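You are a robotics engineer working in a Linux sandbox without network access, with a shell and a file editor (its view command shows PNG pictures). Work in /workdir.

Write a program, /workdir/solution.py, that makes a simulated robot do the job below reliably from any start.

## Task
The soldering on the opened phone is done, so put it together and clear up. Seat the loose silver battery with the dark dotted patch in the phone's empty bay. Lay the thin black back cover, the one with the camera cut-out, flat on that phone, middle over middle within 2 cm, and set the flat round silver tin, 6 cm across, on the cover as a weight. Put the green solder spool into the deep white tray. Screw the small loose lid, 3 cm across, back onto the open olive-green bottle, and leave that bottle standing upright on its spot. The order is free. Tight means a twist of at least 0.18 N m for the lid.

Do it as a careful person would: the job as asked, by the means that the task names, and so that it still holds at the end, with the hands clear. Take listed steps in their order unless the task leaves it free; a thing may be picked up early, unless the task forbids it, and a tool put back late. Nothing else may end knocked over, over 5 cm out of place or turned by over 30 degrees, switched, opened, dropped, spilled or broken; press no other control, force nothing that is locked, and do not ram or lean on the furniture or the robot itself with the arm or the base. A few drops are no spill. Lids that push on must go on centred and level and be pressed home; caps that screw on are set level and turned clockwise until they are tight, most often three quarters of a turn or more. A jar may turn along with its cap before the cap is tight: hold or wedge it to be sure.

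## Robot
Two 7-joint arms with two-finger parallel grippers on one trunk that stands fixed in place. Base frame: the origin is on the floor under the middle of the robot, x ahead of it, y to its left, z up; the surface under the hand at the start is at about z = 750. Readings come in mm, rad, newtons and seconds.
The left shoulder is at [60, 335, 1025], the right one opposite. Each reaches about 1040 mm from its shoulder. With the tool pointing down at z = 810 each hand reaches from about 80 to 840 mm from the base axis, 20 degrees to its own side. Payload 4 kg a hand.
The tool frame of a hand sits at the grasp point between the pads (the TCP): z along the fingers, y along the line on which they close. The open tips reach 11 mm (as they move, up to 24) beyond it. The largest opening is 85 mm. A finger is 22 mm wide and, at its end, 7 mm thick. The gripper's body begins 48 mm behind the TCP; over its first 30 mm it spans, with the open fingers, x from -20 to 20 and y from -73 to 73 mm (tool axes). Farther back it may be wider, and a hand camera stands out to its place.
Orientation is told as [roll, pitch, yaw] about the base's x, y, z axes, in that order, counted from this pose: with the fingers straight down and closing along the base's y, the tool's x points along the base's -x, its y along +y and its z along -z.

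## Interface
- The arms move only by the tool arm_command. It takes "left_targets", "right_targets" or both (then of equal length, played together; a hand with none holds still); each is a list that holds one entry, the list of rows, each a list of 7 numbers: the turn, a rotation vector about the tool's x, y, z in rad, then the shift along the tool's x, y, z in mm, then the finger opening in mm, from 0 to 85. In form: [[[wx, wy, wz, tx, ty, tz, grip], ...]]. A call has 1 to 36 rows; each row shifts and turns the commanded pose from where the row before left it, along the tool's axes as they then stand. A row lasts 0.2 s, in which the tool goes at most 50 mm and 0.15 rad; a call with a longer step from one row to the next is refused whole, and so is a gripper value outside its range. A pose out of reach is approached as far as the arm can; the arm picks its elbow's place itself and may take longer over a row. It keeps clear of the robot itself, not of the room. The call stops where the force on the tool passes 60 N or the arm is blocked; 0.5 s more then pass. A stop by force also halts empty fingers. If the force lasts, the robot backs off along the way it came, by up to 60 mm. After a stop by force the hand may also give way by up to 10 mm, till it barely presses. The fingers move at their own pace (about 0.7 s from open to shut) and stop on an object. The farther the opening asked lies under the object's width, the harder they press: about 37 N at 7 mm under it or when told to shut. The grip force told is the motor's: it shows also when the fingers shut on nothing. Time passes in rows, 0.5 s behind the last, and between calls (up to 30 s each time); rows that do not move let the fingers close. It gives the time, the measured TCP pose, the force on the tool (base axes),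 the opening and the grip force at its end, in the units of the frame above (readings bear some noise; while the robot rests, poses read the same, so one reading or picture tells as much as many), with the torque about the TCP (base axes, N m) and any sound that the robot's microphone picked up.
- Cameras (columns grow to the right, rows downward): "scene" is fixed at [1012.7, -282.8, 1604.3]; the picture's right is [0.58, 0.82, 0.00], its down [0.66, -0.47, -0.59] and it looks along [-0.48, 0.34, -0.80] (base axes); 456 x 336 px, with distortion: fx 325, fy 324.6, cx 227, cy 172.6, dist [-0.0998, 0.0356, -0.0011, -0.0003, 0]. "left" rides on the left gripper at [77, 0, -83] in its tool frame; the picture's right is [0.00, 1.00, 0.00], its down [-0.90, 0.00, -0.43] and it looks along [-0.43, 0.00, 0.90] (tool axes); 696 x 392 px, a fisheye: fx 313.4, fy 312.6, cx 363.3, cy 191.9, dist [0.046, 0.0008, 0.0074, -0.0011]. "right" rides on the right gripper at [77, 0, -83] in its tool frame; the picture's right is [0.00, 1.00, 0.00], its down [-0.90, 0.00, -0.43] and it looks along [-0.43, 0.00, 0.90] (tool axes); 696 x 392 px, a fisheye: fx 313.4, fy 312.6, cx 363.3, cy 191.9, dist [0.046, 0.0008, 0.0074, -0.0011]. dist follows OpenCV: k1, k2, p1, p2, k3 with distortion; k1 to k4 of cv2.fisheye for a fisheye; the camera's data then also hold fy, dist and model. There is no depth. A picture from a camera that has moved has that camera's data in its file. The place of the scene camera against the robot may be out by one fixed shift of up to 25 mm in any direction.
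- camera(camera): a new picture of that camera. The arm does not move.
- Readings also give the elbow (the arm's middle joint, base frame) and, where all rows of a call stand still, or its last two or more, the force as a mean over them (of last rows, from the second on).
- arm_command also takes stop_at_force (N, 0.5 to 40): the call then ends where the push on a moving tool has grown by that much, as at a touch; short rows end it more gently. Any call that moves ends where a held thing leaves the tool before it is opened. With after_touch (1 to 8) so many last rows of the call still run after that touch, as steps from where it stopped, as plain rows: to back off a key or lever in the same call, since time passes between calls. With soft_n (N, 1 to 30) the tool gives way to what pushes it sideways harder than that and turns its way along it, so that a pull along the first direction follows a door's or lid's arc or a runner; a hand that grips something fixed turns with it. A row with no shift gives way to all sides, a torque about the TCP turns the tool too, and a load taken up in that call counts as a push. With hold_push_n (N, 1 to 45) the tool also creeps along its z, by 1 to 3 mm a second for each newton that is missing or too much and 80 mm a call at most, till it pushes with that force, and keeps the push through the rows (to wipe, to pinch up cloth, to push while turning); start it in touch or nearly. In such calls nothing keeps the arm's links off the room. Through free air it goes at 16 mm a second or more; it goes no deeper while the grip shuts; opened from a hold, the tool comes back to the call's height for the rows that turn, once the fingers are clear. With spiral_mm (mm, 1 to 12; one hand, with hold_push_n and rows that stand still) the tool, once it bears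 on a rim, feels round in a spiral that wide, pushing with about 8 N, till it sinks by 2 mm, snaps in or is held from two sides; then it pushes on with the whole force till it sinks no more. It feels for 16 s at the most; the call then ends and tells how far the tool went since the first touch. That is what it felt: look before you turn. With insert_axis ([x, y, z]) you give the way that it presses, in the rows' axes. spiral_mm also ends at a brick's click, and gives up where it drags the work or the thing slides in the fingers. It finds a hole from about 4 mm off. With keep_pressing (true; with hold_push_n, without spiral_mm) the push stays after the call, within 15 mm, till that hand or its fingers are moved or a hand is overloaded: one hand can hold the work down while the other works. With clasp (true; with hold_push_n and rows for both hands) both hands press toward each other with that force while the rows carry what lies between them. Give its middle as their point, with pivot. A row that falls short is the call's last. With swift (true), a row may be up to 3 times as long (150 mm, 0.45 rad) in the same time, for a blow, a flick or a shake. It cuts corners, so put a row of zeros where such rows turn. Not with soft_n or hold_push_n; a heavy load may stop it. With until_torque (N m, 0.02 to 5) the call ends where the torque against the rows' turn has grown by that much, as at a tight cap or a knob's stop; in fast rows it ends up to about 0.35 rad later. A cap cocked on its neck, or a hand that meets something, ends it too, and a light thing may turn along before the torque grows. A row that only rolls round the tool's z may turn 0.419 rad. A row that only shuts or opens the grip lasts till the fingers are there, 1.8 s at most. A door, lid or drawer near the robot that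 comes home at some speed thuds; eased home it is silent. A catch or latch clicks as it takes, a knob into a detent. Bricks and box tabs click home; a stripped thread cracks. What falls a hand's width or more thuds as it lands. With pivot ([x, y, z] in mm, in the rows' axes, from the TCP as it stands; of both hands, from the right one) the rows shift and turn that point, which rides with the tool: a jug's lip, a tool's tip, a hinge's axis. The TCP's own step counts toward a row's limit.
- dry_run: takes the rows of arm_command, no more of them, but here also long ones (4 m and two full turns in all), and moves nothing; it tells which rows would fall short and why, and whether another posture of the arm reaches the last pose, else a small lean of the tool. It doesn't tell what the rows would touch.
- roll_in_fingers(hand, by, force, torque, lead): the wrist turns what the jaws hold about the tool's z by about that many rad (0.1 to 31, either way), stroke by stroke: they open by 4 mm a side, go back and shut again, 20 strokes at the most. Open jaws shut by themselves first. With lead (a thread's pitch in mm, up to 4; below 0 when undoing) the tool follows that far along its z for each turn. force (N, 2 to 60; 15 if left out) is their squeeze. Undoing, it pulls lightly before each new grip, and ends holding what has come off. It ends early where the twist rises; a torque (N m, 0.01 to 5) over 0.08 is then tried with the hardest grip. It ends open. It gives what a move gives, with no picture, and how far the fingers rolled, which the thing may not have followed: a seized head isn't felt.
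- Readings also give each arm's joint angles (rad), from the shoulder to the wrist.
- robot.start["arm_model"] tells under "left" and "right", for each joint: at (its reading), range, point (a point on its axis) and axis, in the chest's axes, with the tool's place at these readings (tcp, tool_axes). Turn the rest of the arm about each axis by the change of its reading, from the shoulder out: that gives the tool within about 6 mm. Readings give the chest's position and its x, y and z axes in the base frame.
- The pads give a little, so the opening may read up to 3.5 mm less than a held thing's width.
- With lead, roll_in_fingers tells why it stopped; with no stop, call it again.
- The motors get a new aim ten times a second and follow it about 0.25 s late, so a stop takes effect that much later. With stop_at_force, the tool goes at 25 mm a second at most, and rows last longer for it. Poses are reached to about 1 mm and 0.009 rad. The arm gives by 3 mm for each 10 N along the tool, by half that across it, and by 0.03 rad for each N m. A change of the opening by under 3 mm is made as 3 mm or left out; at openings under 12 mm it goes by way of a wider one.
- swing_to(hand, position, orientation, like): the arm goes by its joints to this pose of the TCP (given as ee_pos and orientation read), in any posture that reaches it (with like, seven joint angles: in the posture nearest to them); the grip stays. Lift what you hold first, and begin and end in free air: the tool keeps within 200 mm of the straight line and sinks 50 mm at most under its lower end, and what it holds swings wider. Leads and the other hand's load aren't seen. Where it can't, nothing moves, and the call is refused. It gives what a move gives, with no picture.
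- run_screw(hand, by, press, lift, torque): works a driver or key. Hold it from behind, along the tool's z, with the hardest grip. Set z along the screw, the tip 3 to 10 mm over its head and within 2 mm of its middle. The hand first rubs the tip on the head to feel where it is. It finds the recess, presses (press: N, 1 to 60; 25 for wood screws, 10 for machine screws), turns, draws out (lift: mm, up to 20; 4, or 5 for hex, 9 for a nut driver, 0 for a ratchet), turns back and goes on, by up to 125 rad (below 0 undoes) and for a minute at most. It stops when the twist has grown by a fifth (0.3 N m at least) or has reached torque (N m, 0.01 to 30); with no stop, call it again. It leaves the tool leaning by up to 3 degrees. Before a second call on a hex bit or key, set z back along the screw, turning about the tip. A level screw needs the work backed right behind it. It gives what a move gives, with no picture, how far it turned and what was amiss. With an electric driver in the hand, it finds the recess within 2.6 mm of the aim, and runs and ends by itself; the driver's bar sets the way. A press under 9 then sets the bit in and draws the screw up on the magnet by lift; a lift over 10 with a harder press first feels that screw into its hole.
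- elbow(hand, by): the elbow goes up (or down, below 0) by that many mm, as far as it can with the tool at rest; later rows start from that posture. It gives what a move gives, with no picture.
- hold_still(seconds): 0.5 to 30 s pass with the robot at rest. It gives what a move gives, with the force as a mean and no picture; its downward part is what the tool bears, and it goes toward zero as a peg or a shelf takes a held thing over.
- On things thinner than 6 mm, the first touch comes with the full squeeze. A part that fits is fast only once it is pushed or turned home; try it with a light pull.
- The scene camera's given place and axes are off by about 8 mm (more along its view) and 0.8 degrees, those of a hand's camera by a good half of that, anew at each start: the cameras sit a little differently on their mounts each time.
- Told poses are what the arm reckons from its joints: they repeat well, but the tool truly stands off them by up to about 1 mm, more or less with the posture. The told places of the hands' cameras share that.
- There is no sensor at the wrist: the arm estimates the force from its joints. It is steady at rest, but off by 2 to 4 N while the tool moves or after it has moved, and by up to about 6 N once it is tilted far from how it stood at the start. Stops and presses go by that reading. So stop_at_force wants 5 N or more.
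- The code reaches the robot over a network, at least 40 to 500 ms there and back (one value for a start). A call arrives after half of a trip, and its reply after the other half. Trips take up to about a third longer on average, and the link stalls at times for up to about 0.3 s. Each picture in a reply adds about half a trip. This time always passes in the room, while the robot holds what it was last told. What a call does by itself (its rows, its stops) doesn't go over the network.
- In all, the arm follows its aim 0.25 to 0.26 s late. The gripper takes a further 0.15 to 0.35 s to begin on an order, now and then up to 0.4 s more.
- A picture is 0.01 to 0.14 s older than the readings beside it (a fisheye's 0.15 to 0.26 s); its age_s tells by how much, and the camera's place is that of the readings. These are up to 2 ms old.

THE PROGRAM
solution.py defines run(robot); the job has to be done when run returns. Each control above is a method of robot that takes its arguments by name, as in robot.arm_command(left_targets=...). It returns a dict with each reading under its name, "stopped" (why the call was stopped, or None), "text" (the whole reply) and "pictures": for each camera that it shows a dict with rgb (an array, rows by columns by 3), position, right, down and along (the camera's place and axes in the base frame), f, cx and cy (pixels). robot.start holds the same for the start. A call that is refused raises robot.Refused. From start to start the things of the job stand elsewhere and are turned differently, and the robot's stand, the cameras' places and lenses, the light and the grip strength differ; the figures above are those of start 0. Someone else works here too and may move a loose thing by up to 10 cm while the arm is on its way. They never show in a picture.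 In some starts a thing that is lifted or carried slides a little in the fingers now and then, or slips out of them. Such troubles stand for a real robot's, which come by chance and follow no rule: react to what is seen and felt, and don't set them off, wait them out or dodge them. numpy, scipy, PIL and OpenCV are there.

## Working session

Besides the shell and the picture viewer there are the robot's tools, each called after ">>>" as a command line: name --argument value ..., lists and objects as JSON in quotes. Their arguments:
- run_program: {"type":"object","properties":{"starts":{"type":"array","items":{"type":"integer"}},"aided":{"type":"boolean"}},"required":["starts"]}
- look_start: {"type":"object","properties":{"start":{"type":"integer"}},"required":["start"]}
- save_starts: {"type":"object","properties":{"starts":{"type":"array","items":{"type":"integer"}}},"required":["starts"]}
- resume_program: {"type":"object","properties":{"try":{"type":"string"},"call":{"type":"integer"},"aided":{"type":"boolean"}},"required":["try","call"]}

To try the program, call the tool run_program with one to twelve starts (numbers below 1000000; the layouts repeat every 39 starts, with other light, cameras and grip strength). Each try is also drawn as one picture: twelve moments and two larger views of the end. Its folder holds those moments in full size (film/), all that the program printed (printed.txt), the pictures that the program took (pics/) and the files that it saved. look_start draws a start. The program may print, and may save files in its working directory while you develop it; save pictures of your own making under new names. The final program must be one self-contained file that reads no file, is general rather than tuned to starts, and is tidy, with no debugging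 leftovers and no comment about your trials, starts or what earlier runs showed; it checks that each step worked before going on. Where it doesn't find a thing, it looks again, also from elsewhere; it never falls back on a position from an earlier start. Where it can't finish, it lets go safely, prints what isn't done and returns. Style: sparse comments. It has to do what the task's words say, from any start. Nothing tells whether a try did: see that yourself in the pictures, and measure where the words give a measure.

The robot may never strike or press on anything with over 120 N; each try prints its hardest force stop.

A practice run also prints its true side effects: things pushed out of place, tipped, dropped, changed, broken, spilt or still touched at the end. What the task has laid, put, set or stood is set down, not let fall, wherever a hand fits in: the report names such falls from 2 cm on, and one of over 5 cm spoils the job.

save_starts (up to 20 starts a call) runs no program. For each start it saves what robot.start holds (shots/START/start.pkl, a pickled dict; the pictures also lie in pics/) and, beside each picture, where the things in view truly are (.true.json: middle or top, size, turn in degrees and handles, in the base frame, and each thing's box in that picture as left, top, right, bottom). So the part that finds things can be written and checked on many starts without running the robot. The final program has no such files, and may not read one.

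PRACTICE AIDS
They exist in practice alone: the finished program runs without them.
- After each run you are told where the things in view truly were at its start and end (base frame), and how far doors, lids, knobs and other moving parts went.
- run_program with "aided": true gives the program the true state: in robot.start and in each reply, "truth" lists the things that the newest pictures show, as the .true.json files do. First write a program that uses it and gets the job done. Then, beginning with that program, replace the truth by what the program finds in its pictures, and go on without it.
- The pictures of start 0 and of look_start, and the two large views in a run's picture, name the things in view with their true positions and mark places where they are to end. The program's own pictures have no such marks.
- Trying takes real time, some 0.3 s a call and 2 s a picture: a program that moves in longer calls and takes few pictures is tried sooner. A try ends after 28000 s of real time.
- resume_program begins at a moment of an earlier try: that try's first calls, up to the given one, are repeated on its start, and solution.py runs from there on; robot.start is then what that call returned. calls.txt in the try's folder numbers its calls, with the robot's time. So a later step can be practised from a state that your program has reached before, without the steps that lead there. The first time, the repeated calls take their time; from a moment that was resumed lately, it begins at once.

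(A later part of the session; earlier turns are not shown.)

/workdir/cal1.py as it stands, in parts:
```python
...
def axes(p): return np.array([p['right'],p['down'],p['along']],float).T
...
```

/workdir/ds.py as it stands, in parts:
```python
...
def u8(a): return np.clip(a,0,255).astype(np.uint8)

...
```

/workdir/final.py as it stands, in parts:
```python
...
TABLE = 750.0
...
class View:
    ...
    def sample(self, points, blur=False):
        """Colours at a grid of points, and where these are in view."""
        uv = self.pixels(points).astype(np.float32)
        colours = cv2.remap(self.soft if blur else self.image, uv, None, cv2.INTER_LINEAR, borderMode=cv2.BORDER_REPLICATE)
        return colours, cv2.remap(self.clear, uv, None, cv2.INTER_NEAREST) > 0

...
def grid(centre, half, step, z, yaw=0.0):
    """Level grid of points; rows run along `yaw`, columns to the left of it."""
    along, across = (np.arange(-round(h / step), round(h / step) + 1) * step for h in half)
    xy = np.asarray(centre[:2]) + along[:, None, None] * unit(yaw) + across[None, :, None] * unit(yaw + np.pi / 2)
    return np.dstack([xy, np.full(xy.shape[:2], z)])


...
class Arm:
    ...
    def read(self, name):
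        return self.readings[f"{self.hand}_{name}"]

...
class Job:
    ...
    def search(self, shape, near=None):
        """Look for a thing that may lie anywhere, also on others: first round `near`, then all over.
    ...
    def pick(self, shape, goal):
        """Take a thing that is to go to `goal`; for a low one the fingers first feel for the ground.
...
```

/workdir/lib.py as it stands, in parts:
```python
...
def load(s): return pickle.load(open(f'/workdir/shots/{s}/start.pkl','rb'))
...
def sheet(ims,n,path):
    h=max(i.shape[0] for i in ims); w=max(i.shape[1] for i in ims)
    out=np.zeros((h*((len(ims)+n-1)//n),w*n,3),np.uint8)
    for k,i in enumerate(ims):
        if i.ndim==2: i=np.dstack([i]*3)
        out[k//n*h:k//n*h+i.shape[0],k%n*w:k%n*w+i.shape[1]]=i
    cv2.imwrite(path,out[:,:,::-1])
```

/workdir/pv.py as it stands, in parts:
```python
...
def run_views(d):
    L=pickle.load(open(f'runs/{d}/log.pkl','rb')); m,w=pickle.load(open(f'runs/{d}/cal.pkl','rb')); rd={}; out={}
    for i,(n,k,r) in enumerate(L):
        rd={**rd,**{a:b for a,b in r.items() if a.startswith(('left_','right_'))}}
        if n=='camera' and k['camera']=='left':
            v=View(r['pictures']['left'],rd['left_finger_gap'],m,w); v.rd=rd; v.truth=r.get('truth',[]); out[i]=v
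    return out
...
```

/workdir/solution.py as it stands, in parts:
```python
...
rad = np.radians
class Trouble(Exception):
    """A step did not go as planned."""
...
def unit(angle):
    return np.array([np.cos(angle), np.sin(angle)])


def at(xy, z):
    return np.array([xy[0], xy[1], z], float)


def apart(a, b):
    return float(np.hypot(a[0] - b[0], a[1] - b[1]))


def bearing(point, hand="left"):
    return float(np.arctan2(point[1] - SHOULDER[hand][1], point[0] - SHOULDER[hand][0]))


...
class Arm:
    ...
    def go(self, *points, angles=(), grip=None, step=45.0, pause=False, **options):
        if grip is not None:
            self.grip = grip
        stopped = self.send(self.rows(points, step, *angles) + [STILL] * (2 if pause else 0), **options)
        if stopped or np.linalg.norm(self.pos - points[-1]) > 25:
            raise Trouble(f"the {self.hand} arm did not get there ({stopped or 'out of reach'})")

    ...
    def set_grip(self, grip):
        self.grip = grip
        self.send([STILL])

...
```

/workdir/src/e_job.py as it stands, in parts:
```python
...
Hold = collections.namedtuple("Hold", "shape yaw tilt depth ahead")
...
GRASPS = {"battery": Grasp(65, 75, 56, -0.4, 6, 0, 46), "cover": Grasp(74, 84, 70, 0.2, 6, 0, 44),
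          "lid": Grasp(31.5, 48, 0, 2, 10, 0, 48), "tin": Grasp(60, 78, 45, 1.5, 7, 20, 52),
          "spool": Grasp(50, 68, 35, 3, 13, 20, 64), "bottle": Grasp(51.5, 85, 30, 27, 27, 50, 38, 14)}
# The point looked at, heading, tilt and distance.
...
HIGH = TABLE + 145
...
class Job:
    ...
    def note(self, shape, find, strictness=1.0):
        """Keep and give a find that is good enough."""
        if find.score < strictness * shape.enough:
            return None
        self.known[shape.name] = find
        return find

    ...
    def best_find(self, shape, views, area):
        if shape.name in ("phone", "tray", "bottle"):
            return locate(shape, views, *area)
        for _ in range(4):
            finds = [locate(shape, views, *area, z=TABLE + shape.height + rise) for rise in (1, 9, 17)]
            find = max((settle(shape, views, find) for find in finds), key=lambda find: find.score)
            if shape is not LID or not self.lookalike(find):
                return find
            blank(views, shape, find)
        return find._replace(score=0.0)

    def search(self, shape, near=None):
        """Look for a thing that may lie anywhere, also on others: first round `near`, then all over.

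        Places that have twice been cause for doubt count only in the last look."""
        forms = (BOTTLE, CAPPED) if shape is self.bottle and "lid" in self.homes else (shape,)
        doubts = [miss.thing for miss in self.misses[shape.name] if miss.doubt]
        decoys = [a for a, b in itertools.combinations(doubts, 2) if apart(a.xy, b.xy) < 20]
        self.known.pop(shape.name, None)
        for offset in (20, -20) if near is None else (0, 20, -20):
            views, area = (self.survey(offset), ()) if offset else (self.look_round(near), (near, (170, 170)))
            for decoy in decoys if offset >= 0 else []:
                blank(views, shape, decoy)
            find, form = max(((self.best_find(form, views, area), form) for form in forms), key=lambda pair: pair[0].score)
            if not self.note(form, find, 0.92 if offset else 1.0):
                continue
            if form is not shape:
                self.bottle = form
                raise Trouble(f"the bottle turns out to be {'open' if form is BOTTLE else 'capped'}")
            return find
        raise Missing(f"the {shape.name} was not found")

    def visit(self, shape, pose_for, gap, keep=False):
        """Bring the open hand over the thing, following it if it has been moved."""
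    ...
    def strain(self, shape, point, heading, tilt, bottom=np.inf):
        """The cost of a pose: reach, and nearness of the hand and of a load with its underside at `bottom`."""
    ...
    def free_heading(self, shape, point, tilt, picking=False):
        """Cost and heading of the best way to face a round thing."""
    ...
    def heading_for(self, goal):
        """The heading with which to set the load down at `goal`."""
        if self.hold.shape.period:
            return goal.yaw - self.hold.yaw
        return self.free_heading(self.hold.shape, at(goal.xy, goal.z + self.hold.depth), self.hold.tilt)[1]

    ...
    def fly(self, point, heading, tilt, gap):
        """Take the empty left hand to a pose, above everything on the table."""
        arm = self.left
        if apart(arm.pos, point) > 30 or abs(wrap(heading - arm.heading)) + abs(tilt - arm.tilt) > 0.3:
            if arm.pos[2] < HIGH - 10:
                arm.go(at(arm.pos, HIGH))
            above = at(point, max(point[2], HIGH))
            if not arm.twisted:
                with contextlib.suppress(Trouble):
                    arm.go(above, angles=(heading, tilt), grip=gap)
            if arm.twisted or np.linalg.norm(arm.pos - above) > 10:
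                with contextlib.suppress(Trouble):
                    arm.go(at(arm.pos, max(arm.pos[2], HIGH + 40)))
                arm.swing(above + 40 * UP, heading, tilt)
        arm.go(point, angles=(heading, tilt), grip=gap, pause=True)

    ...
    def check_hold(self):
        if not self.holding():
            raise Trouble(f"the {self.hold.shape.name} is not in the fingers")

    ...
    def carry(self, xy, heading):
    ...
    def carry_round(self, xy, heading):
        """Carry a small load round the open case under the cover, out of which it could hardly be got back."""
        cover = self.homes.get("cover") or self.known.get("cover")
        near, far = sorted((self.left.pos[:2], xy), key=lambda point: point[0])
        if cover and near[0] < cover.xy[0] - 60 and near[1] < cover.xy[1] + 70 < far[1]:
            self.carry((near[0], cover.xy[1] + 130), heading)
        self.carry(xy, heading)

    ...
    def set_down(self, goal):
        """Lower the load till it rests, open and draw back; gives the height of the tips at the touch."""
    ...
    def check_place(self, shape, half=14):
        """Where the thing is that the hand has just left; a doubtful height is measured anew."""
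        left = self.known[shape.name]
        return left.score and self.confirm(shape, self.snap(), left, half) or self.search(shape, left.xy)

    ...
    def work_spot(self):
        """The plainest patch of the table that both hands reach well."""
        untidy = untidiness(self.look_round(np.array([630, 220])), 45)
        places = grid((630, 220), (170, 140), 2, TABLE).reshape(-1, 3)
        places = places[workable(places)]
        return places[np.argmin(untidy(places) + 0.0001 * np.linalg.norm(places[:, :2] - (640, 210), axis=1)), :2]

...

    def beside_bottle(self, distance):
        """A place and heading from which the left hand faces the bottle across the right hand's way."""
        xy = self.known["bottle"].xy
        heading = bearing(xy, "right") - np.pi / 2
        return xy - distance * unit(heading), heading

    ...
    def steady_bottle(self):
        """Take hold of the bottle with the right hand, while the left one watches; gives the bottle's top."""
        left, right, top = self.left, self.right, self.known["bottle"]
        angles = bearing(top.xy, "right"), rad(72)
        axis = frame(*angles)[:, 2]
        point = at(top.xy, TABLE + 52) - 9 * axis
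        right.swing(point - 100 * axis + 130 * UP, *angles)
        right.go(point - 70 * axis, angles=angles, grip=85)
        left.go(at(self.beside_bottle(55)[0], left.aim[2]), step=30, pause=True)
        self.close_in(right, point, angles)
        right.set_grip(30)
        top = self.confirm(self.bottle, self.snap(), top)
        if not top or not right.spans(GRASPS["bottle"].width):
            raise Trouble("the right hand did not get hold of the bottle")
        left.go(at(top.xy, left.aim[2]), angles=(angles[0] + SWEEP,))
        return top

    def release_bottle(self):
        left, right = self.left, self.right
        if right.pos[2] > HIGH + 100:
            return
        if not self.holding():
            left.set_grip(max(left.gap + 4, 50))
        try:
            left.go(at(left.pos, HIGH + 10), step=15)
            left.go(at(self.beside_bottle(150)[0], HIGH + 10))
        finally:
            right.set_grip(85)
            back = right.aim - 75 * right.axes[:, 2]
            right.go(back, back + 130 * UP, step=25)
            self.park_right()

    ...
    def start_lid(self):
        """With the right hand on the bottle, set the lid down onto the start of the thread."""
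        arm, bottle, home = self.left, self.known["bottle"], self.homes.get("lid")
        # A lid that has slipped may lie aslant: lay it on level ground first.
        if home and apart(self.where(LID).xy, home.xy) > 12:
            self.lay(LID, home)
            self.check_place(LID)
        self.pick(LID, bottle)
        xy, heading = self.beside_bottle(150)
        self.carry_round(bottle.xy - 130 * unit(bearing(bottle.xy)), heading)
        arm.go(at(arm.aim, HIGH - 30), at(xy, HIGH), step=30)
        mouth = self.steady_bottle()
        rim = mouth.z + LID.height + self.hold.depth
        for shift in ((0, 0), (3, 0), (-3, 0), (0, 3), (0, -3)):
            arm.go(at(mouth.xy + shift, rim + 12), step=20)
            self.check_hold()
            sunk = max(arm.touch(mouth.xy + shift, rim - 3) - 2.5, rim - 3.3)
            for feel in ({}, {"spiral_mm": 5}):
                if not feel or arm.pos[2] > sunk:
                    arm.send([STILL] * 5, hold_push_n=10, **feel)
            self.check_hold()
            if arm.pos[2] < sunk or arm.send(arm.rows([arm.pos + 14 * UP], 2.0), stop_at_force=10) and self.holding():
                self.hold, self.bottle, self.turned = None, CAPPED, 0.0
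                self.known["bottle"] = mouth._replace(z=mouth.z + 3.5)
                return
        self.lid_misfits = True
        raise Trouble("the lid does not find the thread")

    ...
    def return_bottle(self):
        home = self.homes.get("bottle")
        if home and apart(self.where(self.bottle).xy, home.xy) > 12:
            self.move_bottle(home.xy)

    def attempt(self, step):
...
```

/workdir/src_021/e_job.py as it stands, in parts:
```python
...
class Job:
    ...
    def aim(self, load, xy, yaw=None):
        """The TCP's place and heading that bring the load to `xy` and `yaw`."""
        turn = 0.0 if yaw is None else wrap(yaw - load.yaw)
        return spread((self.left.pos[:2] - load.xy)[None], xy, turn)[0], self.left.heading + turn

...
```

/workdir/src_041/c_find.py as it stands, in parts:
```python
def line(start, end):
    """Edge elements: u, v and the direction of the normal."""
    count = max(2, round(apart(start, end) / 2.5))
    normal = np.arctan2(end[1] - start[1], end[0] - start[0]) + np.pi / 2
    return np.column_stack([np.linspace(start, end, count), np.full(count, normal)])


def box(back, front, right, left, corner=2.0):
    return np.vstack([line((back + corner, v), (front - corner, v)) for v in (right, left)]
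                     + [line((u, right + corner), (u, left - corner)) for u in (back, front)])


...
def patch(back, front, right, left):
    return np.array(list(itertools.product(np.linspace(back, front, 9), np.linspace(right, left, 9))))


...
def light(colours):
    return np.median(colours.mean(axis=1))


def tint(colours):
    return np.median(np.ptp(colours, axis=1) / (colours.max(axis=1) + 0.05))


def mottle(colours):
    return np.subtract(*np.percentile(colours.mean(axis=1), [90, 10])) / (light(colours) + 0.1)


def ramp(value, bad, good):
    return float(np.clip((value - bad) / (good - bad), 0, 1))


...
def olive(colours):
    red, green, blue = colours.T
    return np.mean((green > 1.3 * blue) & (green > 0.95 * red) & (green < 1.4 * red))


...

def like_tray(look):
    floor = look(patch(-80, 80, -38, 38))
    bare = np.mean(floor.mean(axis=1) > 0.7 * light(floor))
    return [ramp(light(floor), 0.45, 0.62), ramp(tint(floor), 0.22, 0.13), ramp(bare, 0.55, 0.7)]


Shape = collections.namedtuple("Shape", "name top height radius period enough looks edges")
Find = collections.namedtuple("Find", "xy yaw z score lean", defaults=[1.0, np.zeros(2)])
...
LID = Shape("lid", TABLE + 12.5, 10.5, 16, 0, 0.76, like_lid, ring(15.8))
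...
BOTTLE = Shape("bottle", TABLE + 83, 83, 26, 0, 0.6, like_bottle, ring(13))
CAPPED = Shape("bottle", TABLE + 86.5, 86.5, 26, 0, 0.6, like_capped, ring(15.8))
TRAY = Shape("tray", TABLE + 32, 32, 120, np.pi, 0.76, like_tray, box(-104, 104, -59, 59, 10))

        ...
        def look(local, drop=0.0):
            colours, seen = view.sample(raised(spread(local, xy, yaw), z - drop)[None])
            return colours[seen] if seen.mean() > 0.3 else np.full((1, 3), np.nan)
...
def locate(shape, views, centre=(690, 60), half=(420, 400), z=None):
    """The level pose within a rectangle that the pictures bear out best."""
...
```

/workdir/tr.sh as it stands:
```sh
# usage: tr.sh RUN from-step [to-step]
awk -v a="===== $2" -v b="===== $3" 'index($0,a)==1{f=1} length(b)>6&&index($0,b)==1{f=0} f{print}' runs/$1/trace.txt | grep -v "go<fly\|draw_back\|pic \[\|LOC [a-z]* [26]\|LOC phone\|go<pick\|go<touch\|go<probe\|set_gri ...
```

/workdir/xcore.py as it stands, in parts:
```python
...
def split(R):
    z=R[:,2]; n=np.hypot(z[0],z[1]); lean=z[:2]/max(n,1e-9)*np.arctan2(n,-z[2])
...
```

View /workdir/v/a.png

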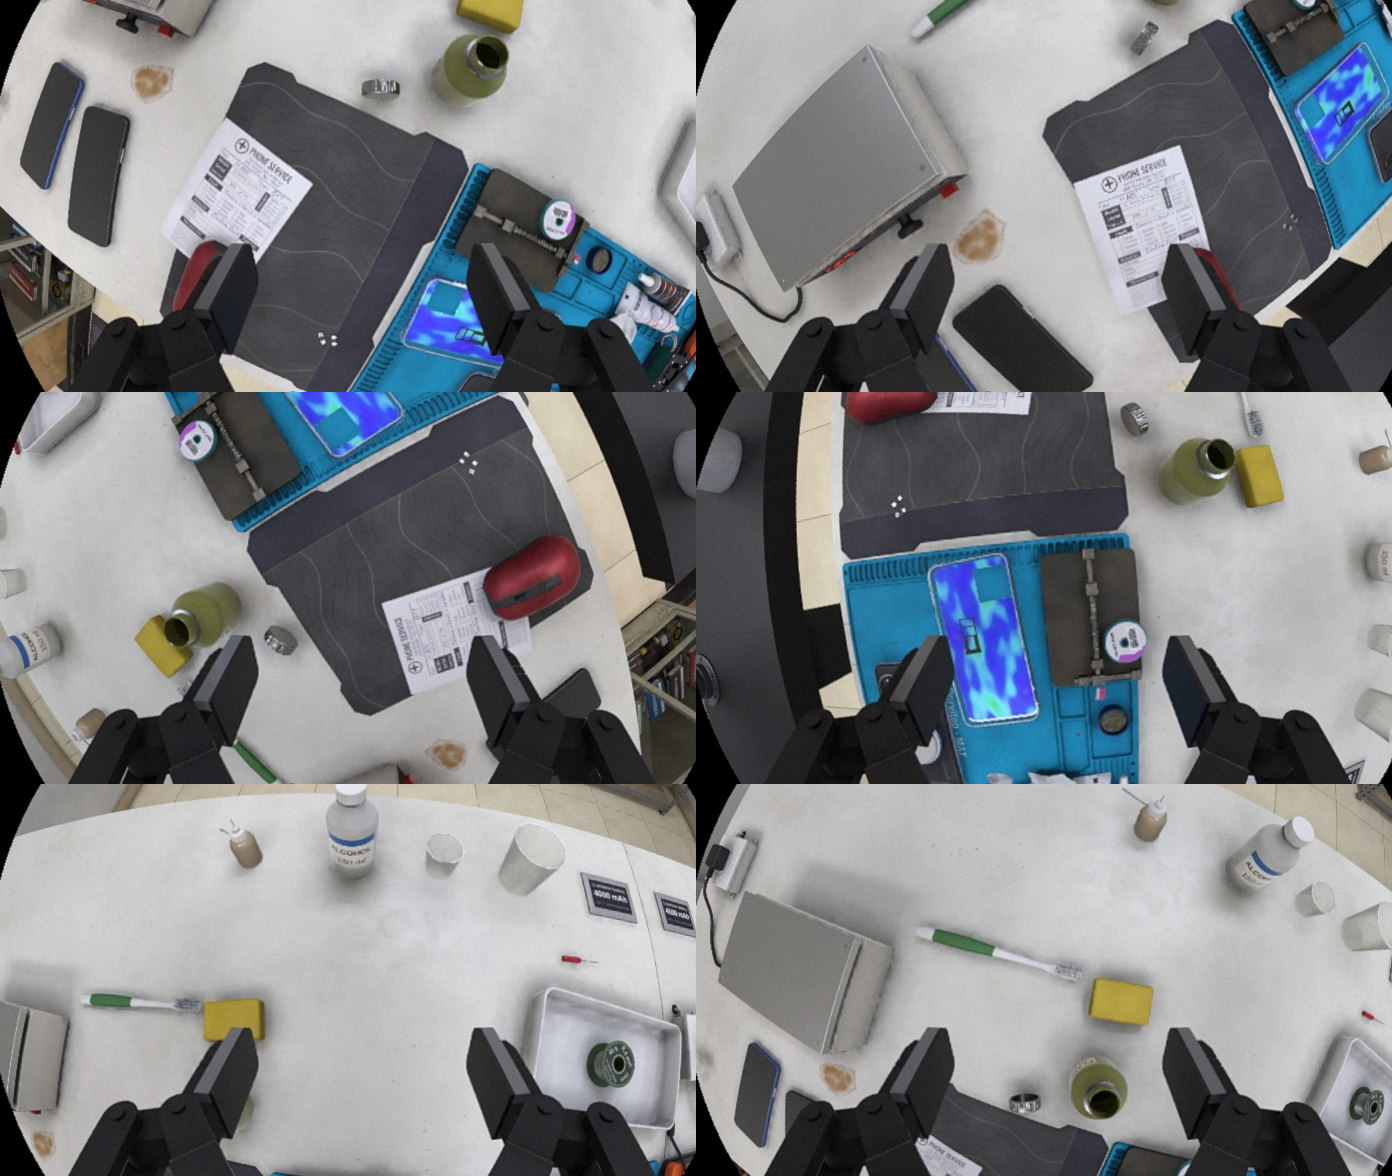

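```bash
cd /workdir && cat > sl.py <<'E'
import glob,re,sys,collections
n=0; c=collections.Counter()
for t in sorted(glob.glob('runs/*/trace.txt')):
    s=open(t).read()
    if t[5:8]<'021' or '===== stow_spool' not in s or '===== return_bottle' not in s: continue
    n+=1; step=''; last=''; out=[]
    for l in s.split('\n'):
        if l.startswith('====='): step=l[6:]
        m=re.search(r'set_grip<grip<pick.* g ([\d.]+)',l)
        if m:
            g=float(m[1]); last='lid' if g<35 else 'battery' if step=='seat_battery' else 'spool' if step=='stow_spool' else 'cover' if g>68 else 'tin' if step=='weigh_cover' else 'bottle'
            c['pick',last]+=1
        if re.match(r'\d+ t',l) and 'held thing left' in l:
            z=eval(re.search(r'\[.*?\]',l)[0]); out.append('%s@%s z%.0f'%(last,l.split()[3].split('<')[1],z[2])); c['slip',last]+=1
    pr=open(t.replace('trace','printed')).read()
    if out: print(t[5:-10],'OK  ' if 'All done' in pr else 'FAIL','flip' if 'turn_lid_over' in s else '',out)
print(n,sorted(c.items()))
E
python sl.py
```

```text
021_start1 FAIL  ['@carry z812', '@carry z818']
021_start2 FAIL  ['@carry z812']
021_start3 FAIL  ['@carry z812', '@carry z837', '@carry z821', '@release_bottle z896', '@carry z838']
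024_start3 OK    ['@carry z812']
026_start29 OK    ['@carry z817']
026_start7 OK    ['@start_lid z896']
027_start7 OK    ['@carry z814', '@carry z815', '@steady_bottle z894']
028_start16 FAIL  ['@carry z808', '@start_lid z889']
028_start20 OK    ['@carry z824', '@carry z825', '@carry z843']
037_start108 FAIL  ['battery@carry z814']
037_start109 OK    ['battery@carry z813', 'battery@carry z812', 'battery@carry z813']
037_start110 OK    ['battery@carry z813']
037_start112 FAIL  ['battery@carry z813', 'battery@carry z814', 'lid@start_lid z894', 'bottle@carry z838']
038_start108 FAIL  ['cover@carry z809']
038_start112 FAIL  ['lid@carry z826', 'bottle@carry z838']
038_start115 OK    ['battery@carry z814', 'battery@carry z814', 'battery@carry z812', 'bottle@carry z838']
038_start116 OK    ['battery@carry z814', 'tin@carry z825', 'bottle@carry z840']
038_start118 OK    ['battery@carry z814', 'battery@carry z816', 'battery@carry z813', 'battery@carry z814']
038_start119 OK    ['tin@carry z825', 'tin@carry z825']
041_start120 OK    ['bottle@carry z838', 'bottle@carry z836']
041_start127 OK    ['battery@carry z813']
041_start128 OK    ['battery@carry z814']
042_start130 OK    ['tin@carry z826']
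042_start133 FAIL  ['battery@carry z812', 'lid@steady_bottle z893', 'bottle@carry z838', 'bottle@carry z839']
042_start135 OK    ['cover@carry z808']
042_start44 FAIL flip ['battery@carry z813', 'lid@steady_bottle z895', 'lid@carry z825', 'lid@steady_bottle z894']
69 [(('pick', 'battery'), 70), (('pick', 'bottle'), 64), (('pick', 'cover'), 59), (('pick', 'lid'), 45), (('pick', 'spool'), 40), (('pick', 'tin'), 39), (('slip', ''), 19), (('slip', 'battery'), 19), (('slip', 'bottle'), 8), (('slip', 'cover'), 2), (('slip', 'lid'), 6), (('slip', 'tin'), 4)]
```

```bash
cd /workdir && sh tr.sh 042_start135 lay_cover weigh_cover | cut -c1-120; grep "pic \[" runs/042_start135/trace.txt | awk '{if($1>80&&$1<240) printf "%s %s; ", $1,$3}'
```

```text
===== lay_cover
     LOC cover 1 0.92 [550.4  53. ] -85.0 z765.5   
86 t150 l touch<pick<lay [552.1, 52.9, 772.1] F [-0.5, -0.4, 1.9] g 85.0 T
88 t152 l set_grip<grip<pick [551.0, 53.1, 777.2] F [0.8, 0.6, 2.0] g 74.1
89 t153 l go<carry<carry_round [550.4, 52.7, 808.0] F [0.0, -0.6, -1.5] g 74.1
90 t155 l go<carry<carry_round [444.8, -22.1, 808.4] F [0.8, 0.2, 0.0] g 69.4 q  stopped in row 6 : the held thing left 
!!!!! let_go  (stopped in row 6 : the held thing left the tool; the commanded pose is now the measured one)
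     SET cover 2 0.91 [470.5  -1.7] -88.4 z762.2 [-0. -5.]  
     LOC cover 1 0.90 [469.7  -0.9] -88.1 z762.2   
105 t178 l touch<probe<feel_over [469.7, -1.2, 789.9] F [0.2, -0.3, 1.0] g 19.5 T
109 t187 l touch<pick<lay [469.0, -0.9, 769.9] F [0.2, 0.7, 1.6] g 84.6 T
111 t189 l set_grip<grip<pick [468.7, -1.4, 778.2] F [-0.3, 0.0, 2.8] g 68.2
114 t192 l set_grip<grip<pick [467.7, -1.8, 776.6] F [-2.7, 0.6, 5.8] g 71.4
     SET cover 2 0.89 [466.6  -2.3] -88.6 z763.6 [-0. -6.]  
!!!!! let_go the fingers did not get round the cover
     LOC cover 1 0.91 [466.5  -1.5] -88.6 z763.6   
130 t219 l touch<probe<feel_over [466.4, -2.2, 789.9] F [0.6, -0.3, 1.0] g 19.9 T
134 t227 l touch<pick<lay [465.7, -60.0, 778.0] F [0.5, -0.3, 0.4] g 84.2 T
136 t229 l touch<pick<lay [466.8, -59.5, 777.9] F [0.3, -0.3, -0.3] g 84.2 T
138 t231 l set_grip<grip<pick [465.6, -60.6, 782.9] F [-0.4, -0.8, 2.0] g 71.0
141 t235 l set_grip<grip<pick [464.6, -61.2, 781.0] F [-2.4, 0.2, 5.4] g 70.6
     SET cover 2 0.91 [467.6  -1.6] -87.7 z762.3 [-0. -6.]  
!!!!! let_go the fingers did not get round the cover
     LOC cover 1 0.95 [468.  -2.] -88.0 z762.3   
157 t265 l touch<probe<feel_over [468.0, -2.5, 789.9] F [0.1, 0.5, 1.6] g 19.9 T
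161 t274 l touch<pick<lay [468.0, -1.7, 767.5] F [-0.5, 0.3, 1.6] g 84.2 T
163 t276 l set_grip<grip<pick [465.8, -2.1, 776.3] F [0.3, -0.2, -0.3] g 70.6
166 t280 l set_grip<grip<pick [465.7, -2.7, 774.2] F [-0.8, -0.3, 3.3] g 71.0
171 t290 l touch<probe<<lambda> [411.5, -3.9, 785.4] F [-0.8, -0.2, 2.2] g 20.3 T
173 t297 l touch<probe<<lambda> [524.2, -0.2, 778.0] F [-0.3, -0.2, 1.1] g 20.3 T
178 t305 l touch<probe<nudge [468.0, -2.2, 789.9] F [-0.9, -0.1, 0.2] g 20.3 T
179 t308 l go<nudge<make_room [488.8, -2.2, 789.7] F [-4.8, -0.4, 8.2] g 19.1
181 t312 l touch<probe<nudge [490.6, -1.3, 790.1] F [1.1, -0.6, 1.9] g 18.7 T
183 t315 l touch<probe<nudge [490.9, -1.4, 790.0] F [1.4, -0.1, 1.6] g 18.7 T
     SET cover 2 0.92 [471.5  -2.4] -88.9 z762.4 [-1. -5.]  
!!!!! let_go the fingers did not get round the cover
     LOC cover 1 0.95 [471.9  -2.6] -89.0 z762.4   
198 t345 l touch<probe<feel_over [471.1, -2.8, 789.9] F [0.5, -0.8, 2.3] g 20.3 T
202 t353 l touch<pick<lay [471.6, -61.0, 769.6] F [-0.5, 0.1, 2.1] g 84.6 T
204 t356 l set_grip<grip<pick [471.5, -61.5, 777.7] F [-0.1, -0.7, 1.9] g 69.8
207 t360 l set_grip<grip<pick [470.4, -62.5, 776.9] F [-3.3, -0.1, 5.4] g 71.0
212 t370 l touch<probe<<lambda> [416.1, -3.6, 785.2] F [-0.3, -0.7, 0.9] g 19.9 T
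214 t377 l touch<probe<<lambda> [527.8, -1.6, 777.6] F [-1.3, 0.6, 5.6] g 19.9
215 t378 l touch<probe<<lambda> [527.9, -1.6, 777.8] F [-0.3, -0.4, 1.5] g 19.9 T
217 t381 l touch<probe<<lambda> [527.9, -1.6, 777.8] F [-0.3, -0.2, 0.7] g 19.9 T
222 t389 l touch<probe<nudge [471.6, -2.7, 790.0] F [0.1, 0.3, 1.7] g 19.9 T
223 t392 l go<nudge<make_room [493.4, -4.5, 789.9] F [-2.6, -1.4, 6.8] g 19.9
225 t396 l touch<probe<nudge [494.6, -1.9, 790.1] F [0.5, 0.1, 1.9] g 19.9 T
227 t399 l touch<probe<nudge [494.2, -2.7, 790.1] F [0.2, -0.3, 1.1] g 19.9 T
     SET cover 2 0.90 [483.7  -3.2] -89.1 z763.1   
!!!!! let_go the fingers did not get round the cover
     LOC cover 1 0.92 [483.6  -2.5] -88.9 z763.1   
242 t424 l touch<probe<feel_over [483.2, -2.5, 790.1] F [0.9, 0.0, 1.1] g 19.9 T
246 t432 l touch<pick<lay [483.9, -2.3, 773.3] F [-0.6, 0.5, 1.3] g 84.6 T
248 t434 l set_grip<grip<pick [483.4, -2.6, 777.8] F [0.1, 0.6, 0.1] g 74.1
249 t436 l go<carry<carry_round [482.5, -3.0, 808.5] F [-0.8, 0.8, -1.1] g 74.1
250 t437 l go<carry<carry_round [424.1, -38.2, 807.6] F [0.2, 0.5, 0.8] g 74.1
     LOC cover 1 0.92 [422.9 -38. ] -89.5 z795.8   
252 t438 l go<set_down<lay [424.3, -38.5, 802.8] F [-0.4, 0.6, 0.6] g 74.1
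253 t441 l touch<set_down<lay [424.1, -39.4, 777.0] F [0.2, 0.7, 3.5] g 74.1 T
255 t444 l touch<set_down<lay [424.8, -38.5, 777.6] F [1.0, -0.4, 1.7] g 74.1 T
256 t445 l set_grip<set_down<lay [424.7, -37.9, 777.0] F [0.1, -0.3, -0.8] g 81.9
     LOC cover 1 0.83 [424.6 -37.2] -89.5 z765.8   
84 ['visit',; 97 ['look_round',; 100 ['look_round',; 103 ['visit',; 121 ['look_round',; 124 ['look_round',; 128 ['visit',; 148 ['look_round',; 151 ['look_round',; 155 ['visit',; 189 ['look_round',; 192 ['look_round',; 196 ['visit',; 233 ['look_round',; 236 ['look_round',; 
```

```bash
cd /workdir && python - <<'E'
import pickle
L=pickle.load(open('runs/042_start133/log.pkl','rb'))
print(L[232][1],L[233][1])
rows=L[233][1]['left_targets'][0]
open('solution.py','w').write(f'''
def run(robot):
    def show(r):
        print(r.get('t'), [(t['name'], t.get('centre'), t.get('tilt')) for t in r.get('truth', []) if t['name']=='flux bottle'], r.get('left_finger_gap'), r.get('left_gripper_force'), r.get('stopped'))
    show(robot.arm_command(left_targets=[[[0,0,0,0,0,0,43]]]))
    show(robot.arm_command(left_targets=[[r[:6]+[43] for r in {rows!r}]]))
    robot.hold_still(seconds=1); show(robot.camera(camera='left'))
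''')
E
```

```text
{'left_targets': [[[0.0, 0.0, 0.0, 0.0, 0.0, 0.0, 30.0]]]} {'left_targets': [[[2.7448864809390284e-17, -2.9162707433001e-16, -6.637784589370676e-17, 9.978125842036816, -0.18175222431319238, -8.48996319281641, 30.0], [1.8587403079986506e-17, 0.0, 1.9604729389179873e-17, 9.978125842036818, -0.18175222431316546, -8.489963192816399, 30.0], [5.305383306931025e-18, 0.0, 6.3227096161243946e-18, 9.978125842036812, -0.18175222431319288, -8.489963192816406, 30.0]]]}
```

>>> resume_program --try "042_start133" --call 231 --aided true

```text
start 133: the program ran to its end; ended at 376 s after 4 calls; force stops 0; side effects: flux bottle was pushed out of place; picture: runs/044_start133/film.png
truly, at the start (base frame, mm): phone battery middle [613.0, 217.0, 754.0], turned -116.0 degrees; phone battery bay top [424.0, -55.0, 755.0], turned -90.0 degrees; back cover middle [550.0, 53.0, 765.0], turned -85.0 degrees; opened phone middle [424.0, -37.0, 756.0], turned -90.0 degrees; alcohol pad tin middle [788.0, -17.0, 757.0], turned -129.0 degrees; solder spool middle [510.0, 191.0, 765.0], turned 145.0 degrees; white tray top [729.0, -183.0, 753.0], turned -90.0 degrees; flux bottle middle [923.0, -51.0, 791.0], turned -167.0 degrees; lamp head middle [471.0, -280.0, 1115.0], turned to -0.0 degrees (shut 0.0, open 50.0); gooseneck lamp middle [511.0, -331.0, 947.0], turned -90.0 degrees; precision screwdriver middle [459.0, -183.0, 762.0], turned 15.0 degrees; tweezers middle [470.0, -178.0, 755.0], turned -130.0 degrees; tweezers leg middle [478.0, -175.0, 755.0], turned to -0.0 degrees (shut 0.0, open 4.0); opening pick middle [501.0, -104.0, 753.0], turned -123.0 degrees; crumpled tissue middle [554.0, -122.0, 763.0]; silicone repair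 mat middle [507.0, -77.0, 753.0], turned -90.0 degrees
truly, at the end (base frame, mm): phone battery bay top [424.0, -56.0, 755.0], turned -90.0 degrees; back cover middle [424.0, -37.0, 762.0], turned -90.0 degrees; opened phone middle [424.0, -37.0, 756.0], turned -90.0 degrees; alcohol pad tin middle [422.0, -38.0, 770.0], turned -129.0 degrees; solder spool middle [727.0, -183.0, 767.0], turned -169.0 degrees; white tray top [729.0, -183.0, 753.0], turned -90.0 degrees; flux bottle middle [721.0, 135.0, 791.0], turned -154.0 degrees; desolder wick reel middle [643.0, 50.0, 766.0], turned -80.0 degrees; cleaning sponge middle [800.0, 200.0, 761.0]; board holder middle [615.0, 74.0, 764.0], turned -90.0 degrees; lid middle [653.0, 286.0, 757.0], turned -105.0 degrees; sim card middle [618.0, -4.0, 753.0], turned -98.0 degrees; rosin pot middle [629.0, -32.0, 758.0], turned -90.0 degrees; phone case middle [512.0, 56.0, 758.0], turned -85.0 degrees; sim card holder middle [498.0, 65.0, 755.0], turned -85.0 degrees; toothbrush middle [805.0, 340.0, 758.0], turned -86.0 degrees
truly, parts that move: lamp head turns from 0 (shut) to 50 (open) degrees: -0 at the start, -0 to -0 on the way, -0 at the end; tweezers leg turns from 0 (shut) to 4 (open) degrees: -0 at the start, -0 to -0 on the way, -0 at the end; secondary mouse button turns from 0 (shut) to 2 (open) degrees: -0 at the start, -0 to -0 on the way, -0 at the end; mouse wheel turns from 0 (shut) to 360 (open) degrees: -0 at the start, -0 to -0 on the way, -0 at the end; primary mouse button turns from 0 (shut) to 2 (open) degrees: -0 at the start, -0 to -0 on the way, -0 at the end; holder jaw slides from 0 (shut) to 35 (open) mm: -0 at the start, -0 to -0 on the way, -0 at the end; heating plate switch slides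 from 0 (shut) to 8 (open) mm: -0 at the start, -0 to -0 on the way, -0 at the end; fan rotor turns from 0 (shut) to 360 (open) degrees: 0 at the start, 0 to 0 on the way, 0 at the end
372.2 [('flux bottle', [708.0, 138.0, 791.0], 0)] 50.0 26.0 None
373.8 [('flux bottle', [721.0, 135.0, 791.0], 0)] 42.8 0.1 stopped in row 3 (left hand): the held thing left the tool; the commanded pose is now the measured one
None [('flux bottle', [721.0, 135.0, 791.0], 0)] None None None
```

```bash
cd /workdir && sed -i 's/"bottle": Grasp(51.5, 85, 30, 27/"bottle": Grasp(51.5, 85, 42, 27/' src/e_job.py && sh mk.sh && cat ds.py | head -40; cat > top.py <<'E'
import sys
from pv import *
def tops(d,ids,xy,z,half=90,step=.5):
    V=run_views(d); return [u8(V[i].sample(grid(xy,(half,half),step,z))[0]*200) for i in ids]
if __name__=='__main__':
    sheet(tops('042_start133',(240,243,261,258),(700,40),776)+tops('042_start44',(359,362,365,380),(622,262),776,45,.25),4,'v/a.png')
E
python top.py
```

```text
1307 ../final.py
import pickle,glob,os,sys,time
import numpy as np,cv2
from lib import sheet
_src=''.join(open('/workdir/src/'+f).read() for f in ('a_head.py','b_view.py','c_find.py') if os.path.exists('/workdir/src/'+f))
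exec(compile(_src,'parts','exec'))
def shots(f):
    out=[];rd={};T={}
    for n,k,r in pickle.load(open(f,'rb')):
        rd={**rd,**{a:b for a,b in r.items() if a.startswith(('left_','right_'))}}
        for t in r.get('truth',[]):
            if t['name']=='lid' and t['centre'][0]>900: continue
            if t['name']=='white tray' and 'top' not in t: t={**t,'top':t['centre']}
            T={**T,t['name']:t}
        if n=='camera' and k['camera']=='left': out.append((r['pictures']['left'],rd,T))
    return [(p,r,{**T,**t}) for p,r,t in out]
RUNS=[f for f in sorted(glob.glob('/workdir/runs/01[56]*/log.pkl')) if '015_start9' not in f and 'start17' not in f]
def mount_of(f,S):
    c=f[:-7]+'mount2.npy'
    if not os.path.exists(c): np.save(c,calibrate([View(p,r['left_finger_gap']) for p,r,T in S]))
    return np.load(c)
def ctr(t): return np.array(t.get('top',t.get('centre')),float)
def u8(a): return np.clip(a,0,255).astype(np.uint8)

def views(f):
    S=shots(f); m=mount_of(f,S); w=np.median(np.concatenate([p['rgb'][20:120,250:450].reshape(-1,3) for p,r,T in S[3:5]]),0)
    return [(View(p,r['left_finger_gap'],m,w),T) for p,r,T in S]
```

View /workdir/v/a.png

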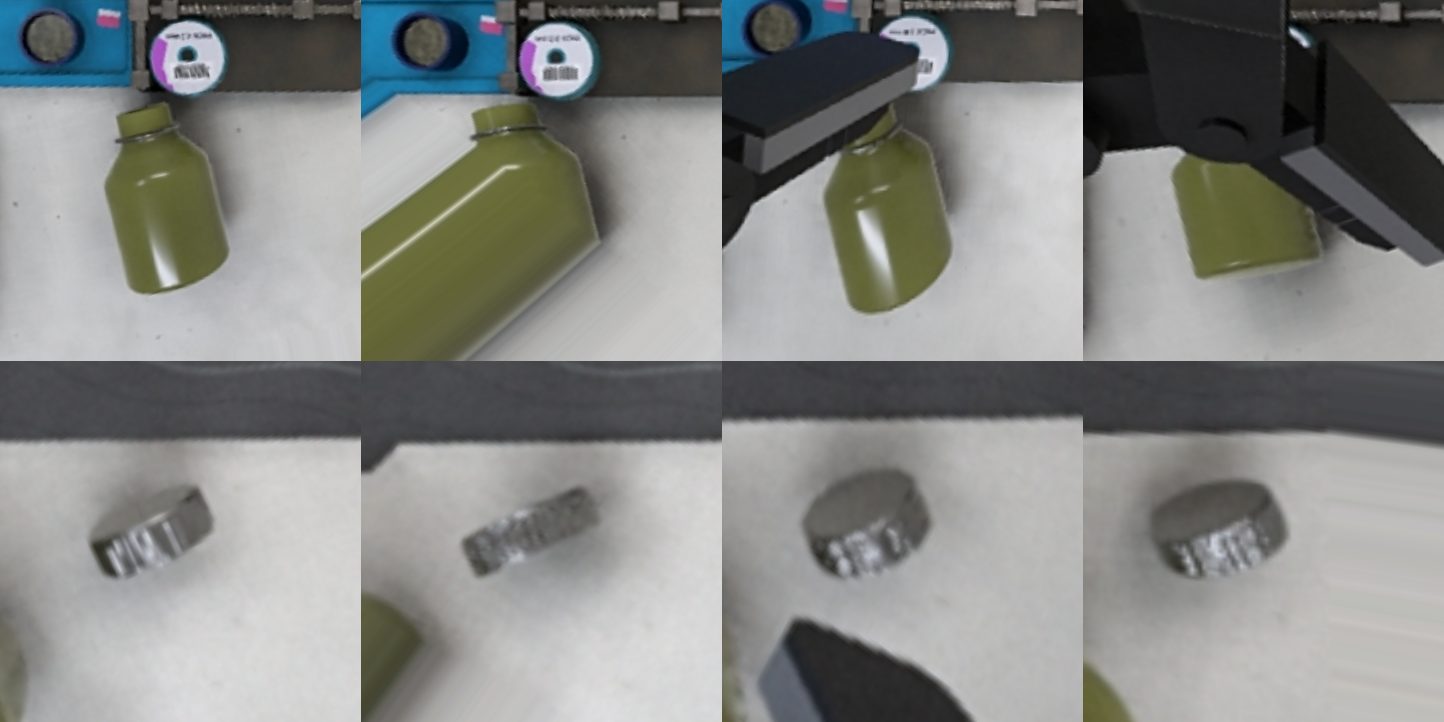

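```bash
cd /workdir && python - <<'E'
p='src/c_find.py'; s=open(p).read()
s=s.replace('''def like_tray(look):''','''def like_fallen(look):
    return [ramp(olive(look(patch(-20, 35, -18, 18))), 0.2, 0.45), ramp(olive(look(patch(-20, 20, 32, 40))), 0.7, 0.4)]


def like_wheel(look):
    tread = look(patch(-3.5, 3.5, -12, 12))
    return [ramp(tint(tread), 0.3, 0.18), ramp(light(tread), 0.2, 0.3), ramp(mottle(tread), 0.05, 0.15)]


def like_tray(look):''')
s=s.replace('''TRAY = Shape("tray"''','''FALLEN = Shape("fallen bottle", TABLE + 26, 26, 50, 2 * np.pi, 0.55, like_fallen,
               np.vstack([line((u, side * v), (next_u, side * next_v)) for side in (-1, 1) for u, v, next_u, next_v
                          in ((-35, 2, -35, 22), (-33, 27, 18, 27), (22, 25, 33, 16), (38, 13.5, 47, 13.5))]))
WHEEL = Shape("lid on edge", TABLE + 28, 31.5, 17, np.pi, 0.55, like_wheel, box(-5.3, 5.3, -16, 16, 1))
TRAY = Shape("tray"''')
open(p,'w').write(s)
E
cat > odd.py <<'E'
import sys,glob,re
from pv import *
def groups(d):
    V=run_views(d); T=open(f'runs/{d}/trace.txt').read()
    lr=[int(m) for m in re.findall(r"^(\d+)   pic \['look_round'",T,re.M)]; sv=[int(m) for m in re.findall(r"^(\d+)   pic \['survey'",T,re.M)]
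    return [V[i] for i in sv[:6]],[(lr[i:i+2],[V[j] for j in lr[i:i+2]]) for i in range(0,len(lr),2)],[(sv[i:i+6],[V[j] for j in sv[i:i+6]]) for i in range(6,len(sv),6)]
def centre(vs): return np.mean([ (v.position+(TABLE-v.position[2])/ (v.axes@np.array([0,-.106,.994]))[2]*(v.axes@np.array([0,-.106,.994])))[:2] for v in vs],0)
if __name__=='__main__':
  for d in sys.argv[1:]:
    O,LR,SV=groups(d)
    for ids,vs in LR[:6]+SV[:2]:
        area=(centre(vs),(170,170)) if len(vs)==2 else ()
        out=[]
        for sh in (FALLEN,WHEEL):
            f=locate(sh,vs,*area); e=locate(sh._replace(looks=lambda l:[1.]),O,f.xy,(4,4),f.z)
            out.append('%s %.2f (was %.2f) %s %.0f'%(sh.name[:3],f.score,e.score,f.xy.round(),np.degrees(f.yaw)))
        print(d,ids[0],len(ids),*out,sep=' | ')
E
python odd.py 042_start133 042_start44 042_start135
```

```text
042_start133 | 62 | 2 | fal 0.00 (was 0.63) [486.   8.] 91 | lid 0.67 (was 0.65) [556. -13.] 95
042_start133 | 126 | 2 | fal 0.00 (was 0.24) [546.  67.] -90 | lid 0.61 (was 0.71) [467. 325.] 80
042_start133 | 173 | 2 | fal 0.00 (was 0.53) [558. 338.] -98 | lid 0.65 (was 0.52) [759. 195.] 10
042_start133 | 183 | 2 | fal 0.00 (was 0.60) [787. 204.] 99 | lid 0.66 (was 0.61) [797. 321.] 7
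042_start133 | 193 | 2 | fal 0.32 (was 0.08) [714. 138.] -32 | lid 0.65 (was 0.49) [778. 384.] 2
042_start133 | 213 | 2 | fal 0.00 (was 0.60) [786. 206.] 100 | lid 0.67 (was 0.59) [763. 208.] 10
042_start133 | 246 | 6 | fal 0.66 (was 0.13) [711.  34.] -166 | lid 0.75 (was 0.57) [ 637. -112.] 177
042_start133 | 264 | 6 | fal 0.72 (was 0.14) [709.  31.] -168 | lid 0.71 (was 0.70) [464. 327.] 79
042_start44 | 63 | 2 | fal 0.00 (was 0.56) [396. 320.] -179 | lid 0.58 (was 0.68) [397. 328.] 84
042_start44 | 91 | 2 | fal 0.00 (was 0.50) [438.  18.] 91 | lid 0.53 (was 0.64) [415. 326.] 84
042_start44 | 198 | 2 | fal 0.52 (was 0.36) [683. 195.] -167 | lid 0.79 (was 0.31) [727. 390.] -175
042_start44 | 227 | 2 | fal 0.00 (was 0.33) [531. 100.] -89 | lid 0.63 (was 0.56) [494. 153.] 90
042_start44 | 302 | 2 | fal 0.00 (was 0.39) [493. 109.] -83 | lid 0.66 (was 0.66) [377. 332.] 84
042_start44 | 359 | 2 | fal 0.51 (was 0.37) [684. 194.] -168 | lid 0.73 (was 0.43) [728. 390.] -175
042_start44 | 365 | 6 | fal 0.00 (was 0.77) [ 363. -262.] -1 | lid 0.73 (was 0.51) [ 590. -112.] 179
042_start44 | 383 | 6 | fal 0.00 (was 0.68) [ 589. -195.] 90 | lid 0.63 (was 0.70) [ 598. -225.] 83
042_start135 | 44 | 2 | fal 0.48 (was 0.39) [ 862. -112.] -174 | lid 0.64 (was 0.62) [ 604. -229.] 175
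042_start135 | 97 | 2 | fal 0.00 (was 0.60) [533.  12.] 93 | lid 0.19 (was 0.63) [ 359. -189.] 179
042_start135 | 121 | 2 | fal 0.00 (was 0.40) [527.  12.] 96 | lid 0.75 (was 0.50) [623.  14.] 86
042_start135 | 148 | 2 | fal 0.00 (was 0.36) [528.  12.] 94 | lid 0.74 (was 0.49) [623.  15.] 86
042_start135 | 189 | 2 | fal 0.00 (was 0.59) [535.  12.] 91 | lid 0.76 (was 0.47) [623.  15.] 86
042_start135 | 233 | 2 | fal 0.00 (was 0.32) [592.  47.] 90 | lid 0.79 (was 0.49) [623.  15.] 85
```

```bash
cd /workdir && python - <<'E'
p='src/c_find.py'; s=open(p).read()
a=s.index('def like_wheel'); b=s.index('def like_tray'); s=s[:a]+s[b:]
a=s.index('WHEEL = '); b=s.index('TRAY = Shape'); s=s[:a]+s[b:]
s=s.replace('''Shape("fallen bottle", TABLE + 26, 26, 50, 2 * np.pi, 0.55''','''Shape("fallen bottle", TABLE + 26, 26, 50, 2 * np.pi, 0.6''')
open(p,'w').write(s)
p='src/e_job.py'; s=open(p).read()
def rep(a,b):
    global s
    assert s.count(a)==1,(s.count(a),a); s=s.replace(a,b)
rep('''            if not self.note(form, find, 0.92 if offset else 1.0):
                continue
''','''            if not self.note(form, find, 0.92 if offset else 1.0):
                if shape is self.bottle and self.note(FALLEN, locate(FALLEN, views, *area), 0.92):
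                    raise Trouble("the bottle has fallen over")
                continue
''')
rep('''        if shape.name in ("phone", "tray", "bottle"):''','''        if shape.name in ("phone", "tray", "bottle", "fallen bottle"):''')
rep('''    def beside_bottle(self''','''    def stand_bottle_up(self):
        """Grip a fallen bottle across its body, lift it while the hand makes a quarter turn, and set it down."""
        if FALLEN.name not in self.known:
            return
        arm, goal = self.left, Find(self.work_spot(), 0.0, self.bottle.top)

        def upright(tilt):
            return tilt - np.copysign(np.pi / 2, tilt)

        def pose_for(fallen):
            point = at(fallen.xy, fallen.z)
            poses = [(fallen.yaw + np.pi * (tilt > 0), tilt) for tilt in rad(np.arange(-55, 56, 10))]
            return point, *min(poses, key=lambda pose: self.strain(self.bottle, point, *pose)
                               + self.free_heading(self.bottle, at(goal.xy, TABLE + 35), upright(pose[1]))[0])

        fallen, heading, tilt = self.visit(FALLEN, pose_for, 85)
        arm.go(at(fallen.xy, fallen.z + 4), angles=(heading, tilt), step=5, stop_at_force=10)
        arm.set_grip(GRASPS["bottle"].shut)
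        self.hold = Hold(self.bottle, 0.0, upright(tilt), 35 - self.bottle.height, 0.0)
        del self.known[FALLEN.name]
        self.check_hold()
        self.carry(goal.xy, self.heading_for(goal))
        self.set_down(goal)
        self.check_place(self.bottle)

    def beside_bottle(self''')
rep('''        left.go(at(self.beside_bottle(55)[0], left.aim[2]), step=30, pause=True)
''','''        left.go(at(left.aim, HIGH), at(self.beside_bottle(55)[0], HIGH), step=30, pause=True)
''')
rep('''left.go(at(self.beside_bottle(150)[0], HIGH + 10))''','''left.go(at(self.beside_bottle()[0], HIGH + 10))''')
rep('''    def beside_bottle(self, distance):''','''    def beside_bottle(self, distance=105):''')
rep('''        xy, heading = self.beside_bottle(150)
        self.carry_round(bottle.xy - 130 * unit(bearing(bottle.xy)), heading)
        arm.go(at(arm.aim, HIGH - 30), at(xy, HIGH), step=30)
''','''        self.carry_round(*self.beside_bottle())
''')
rep('''            xy, heading = self.beside_bottle(150)
            self.fly''','''            xy, heading = self.beside_bottle()
            self.fly''')
rep('''        arm = self.left
        if self.lid_misfits:''','''        arm = self.left
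        self.stand_bottle_up()
        if self.lid_misfits:''')
rep('''        home = self.homes.get("bottle")
''','''        self.stand_bottle_up()
        home = self.homes.get("bottle")
''')
open(p,'w').write(s)
E
cat > src/exp.py <<'E'
def _real_run(robot):
    job=Job(robot); job.left.set_grip(85); job.left.go(at(job.left.pos,HIGH+40)); job.attempt(job.prepare)
    job.homes['bottle']=Find(np.array([922.,-52]),0.,BOTTLE.top)
    job.homes['lid']=Find(np.array([410.,100]),0.,LID.top)
    job.known.pop('lid',None); job.overview=[]+job.overview
    Job.lookalike=lambda s,f: apart(f.xy,(653,286))>30 and apart(f.xy,(410,100))>30
    print(job.attempt(job.close_bottle),job.attempt(job.return_bottle))
E
sh mk.sh; cat src/exp.py >> solution.py
```

```text
1341 ../final.py
```

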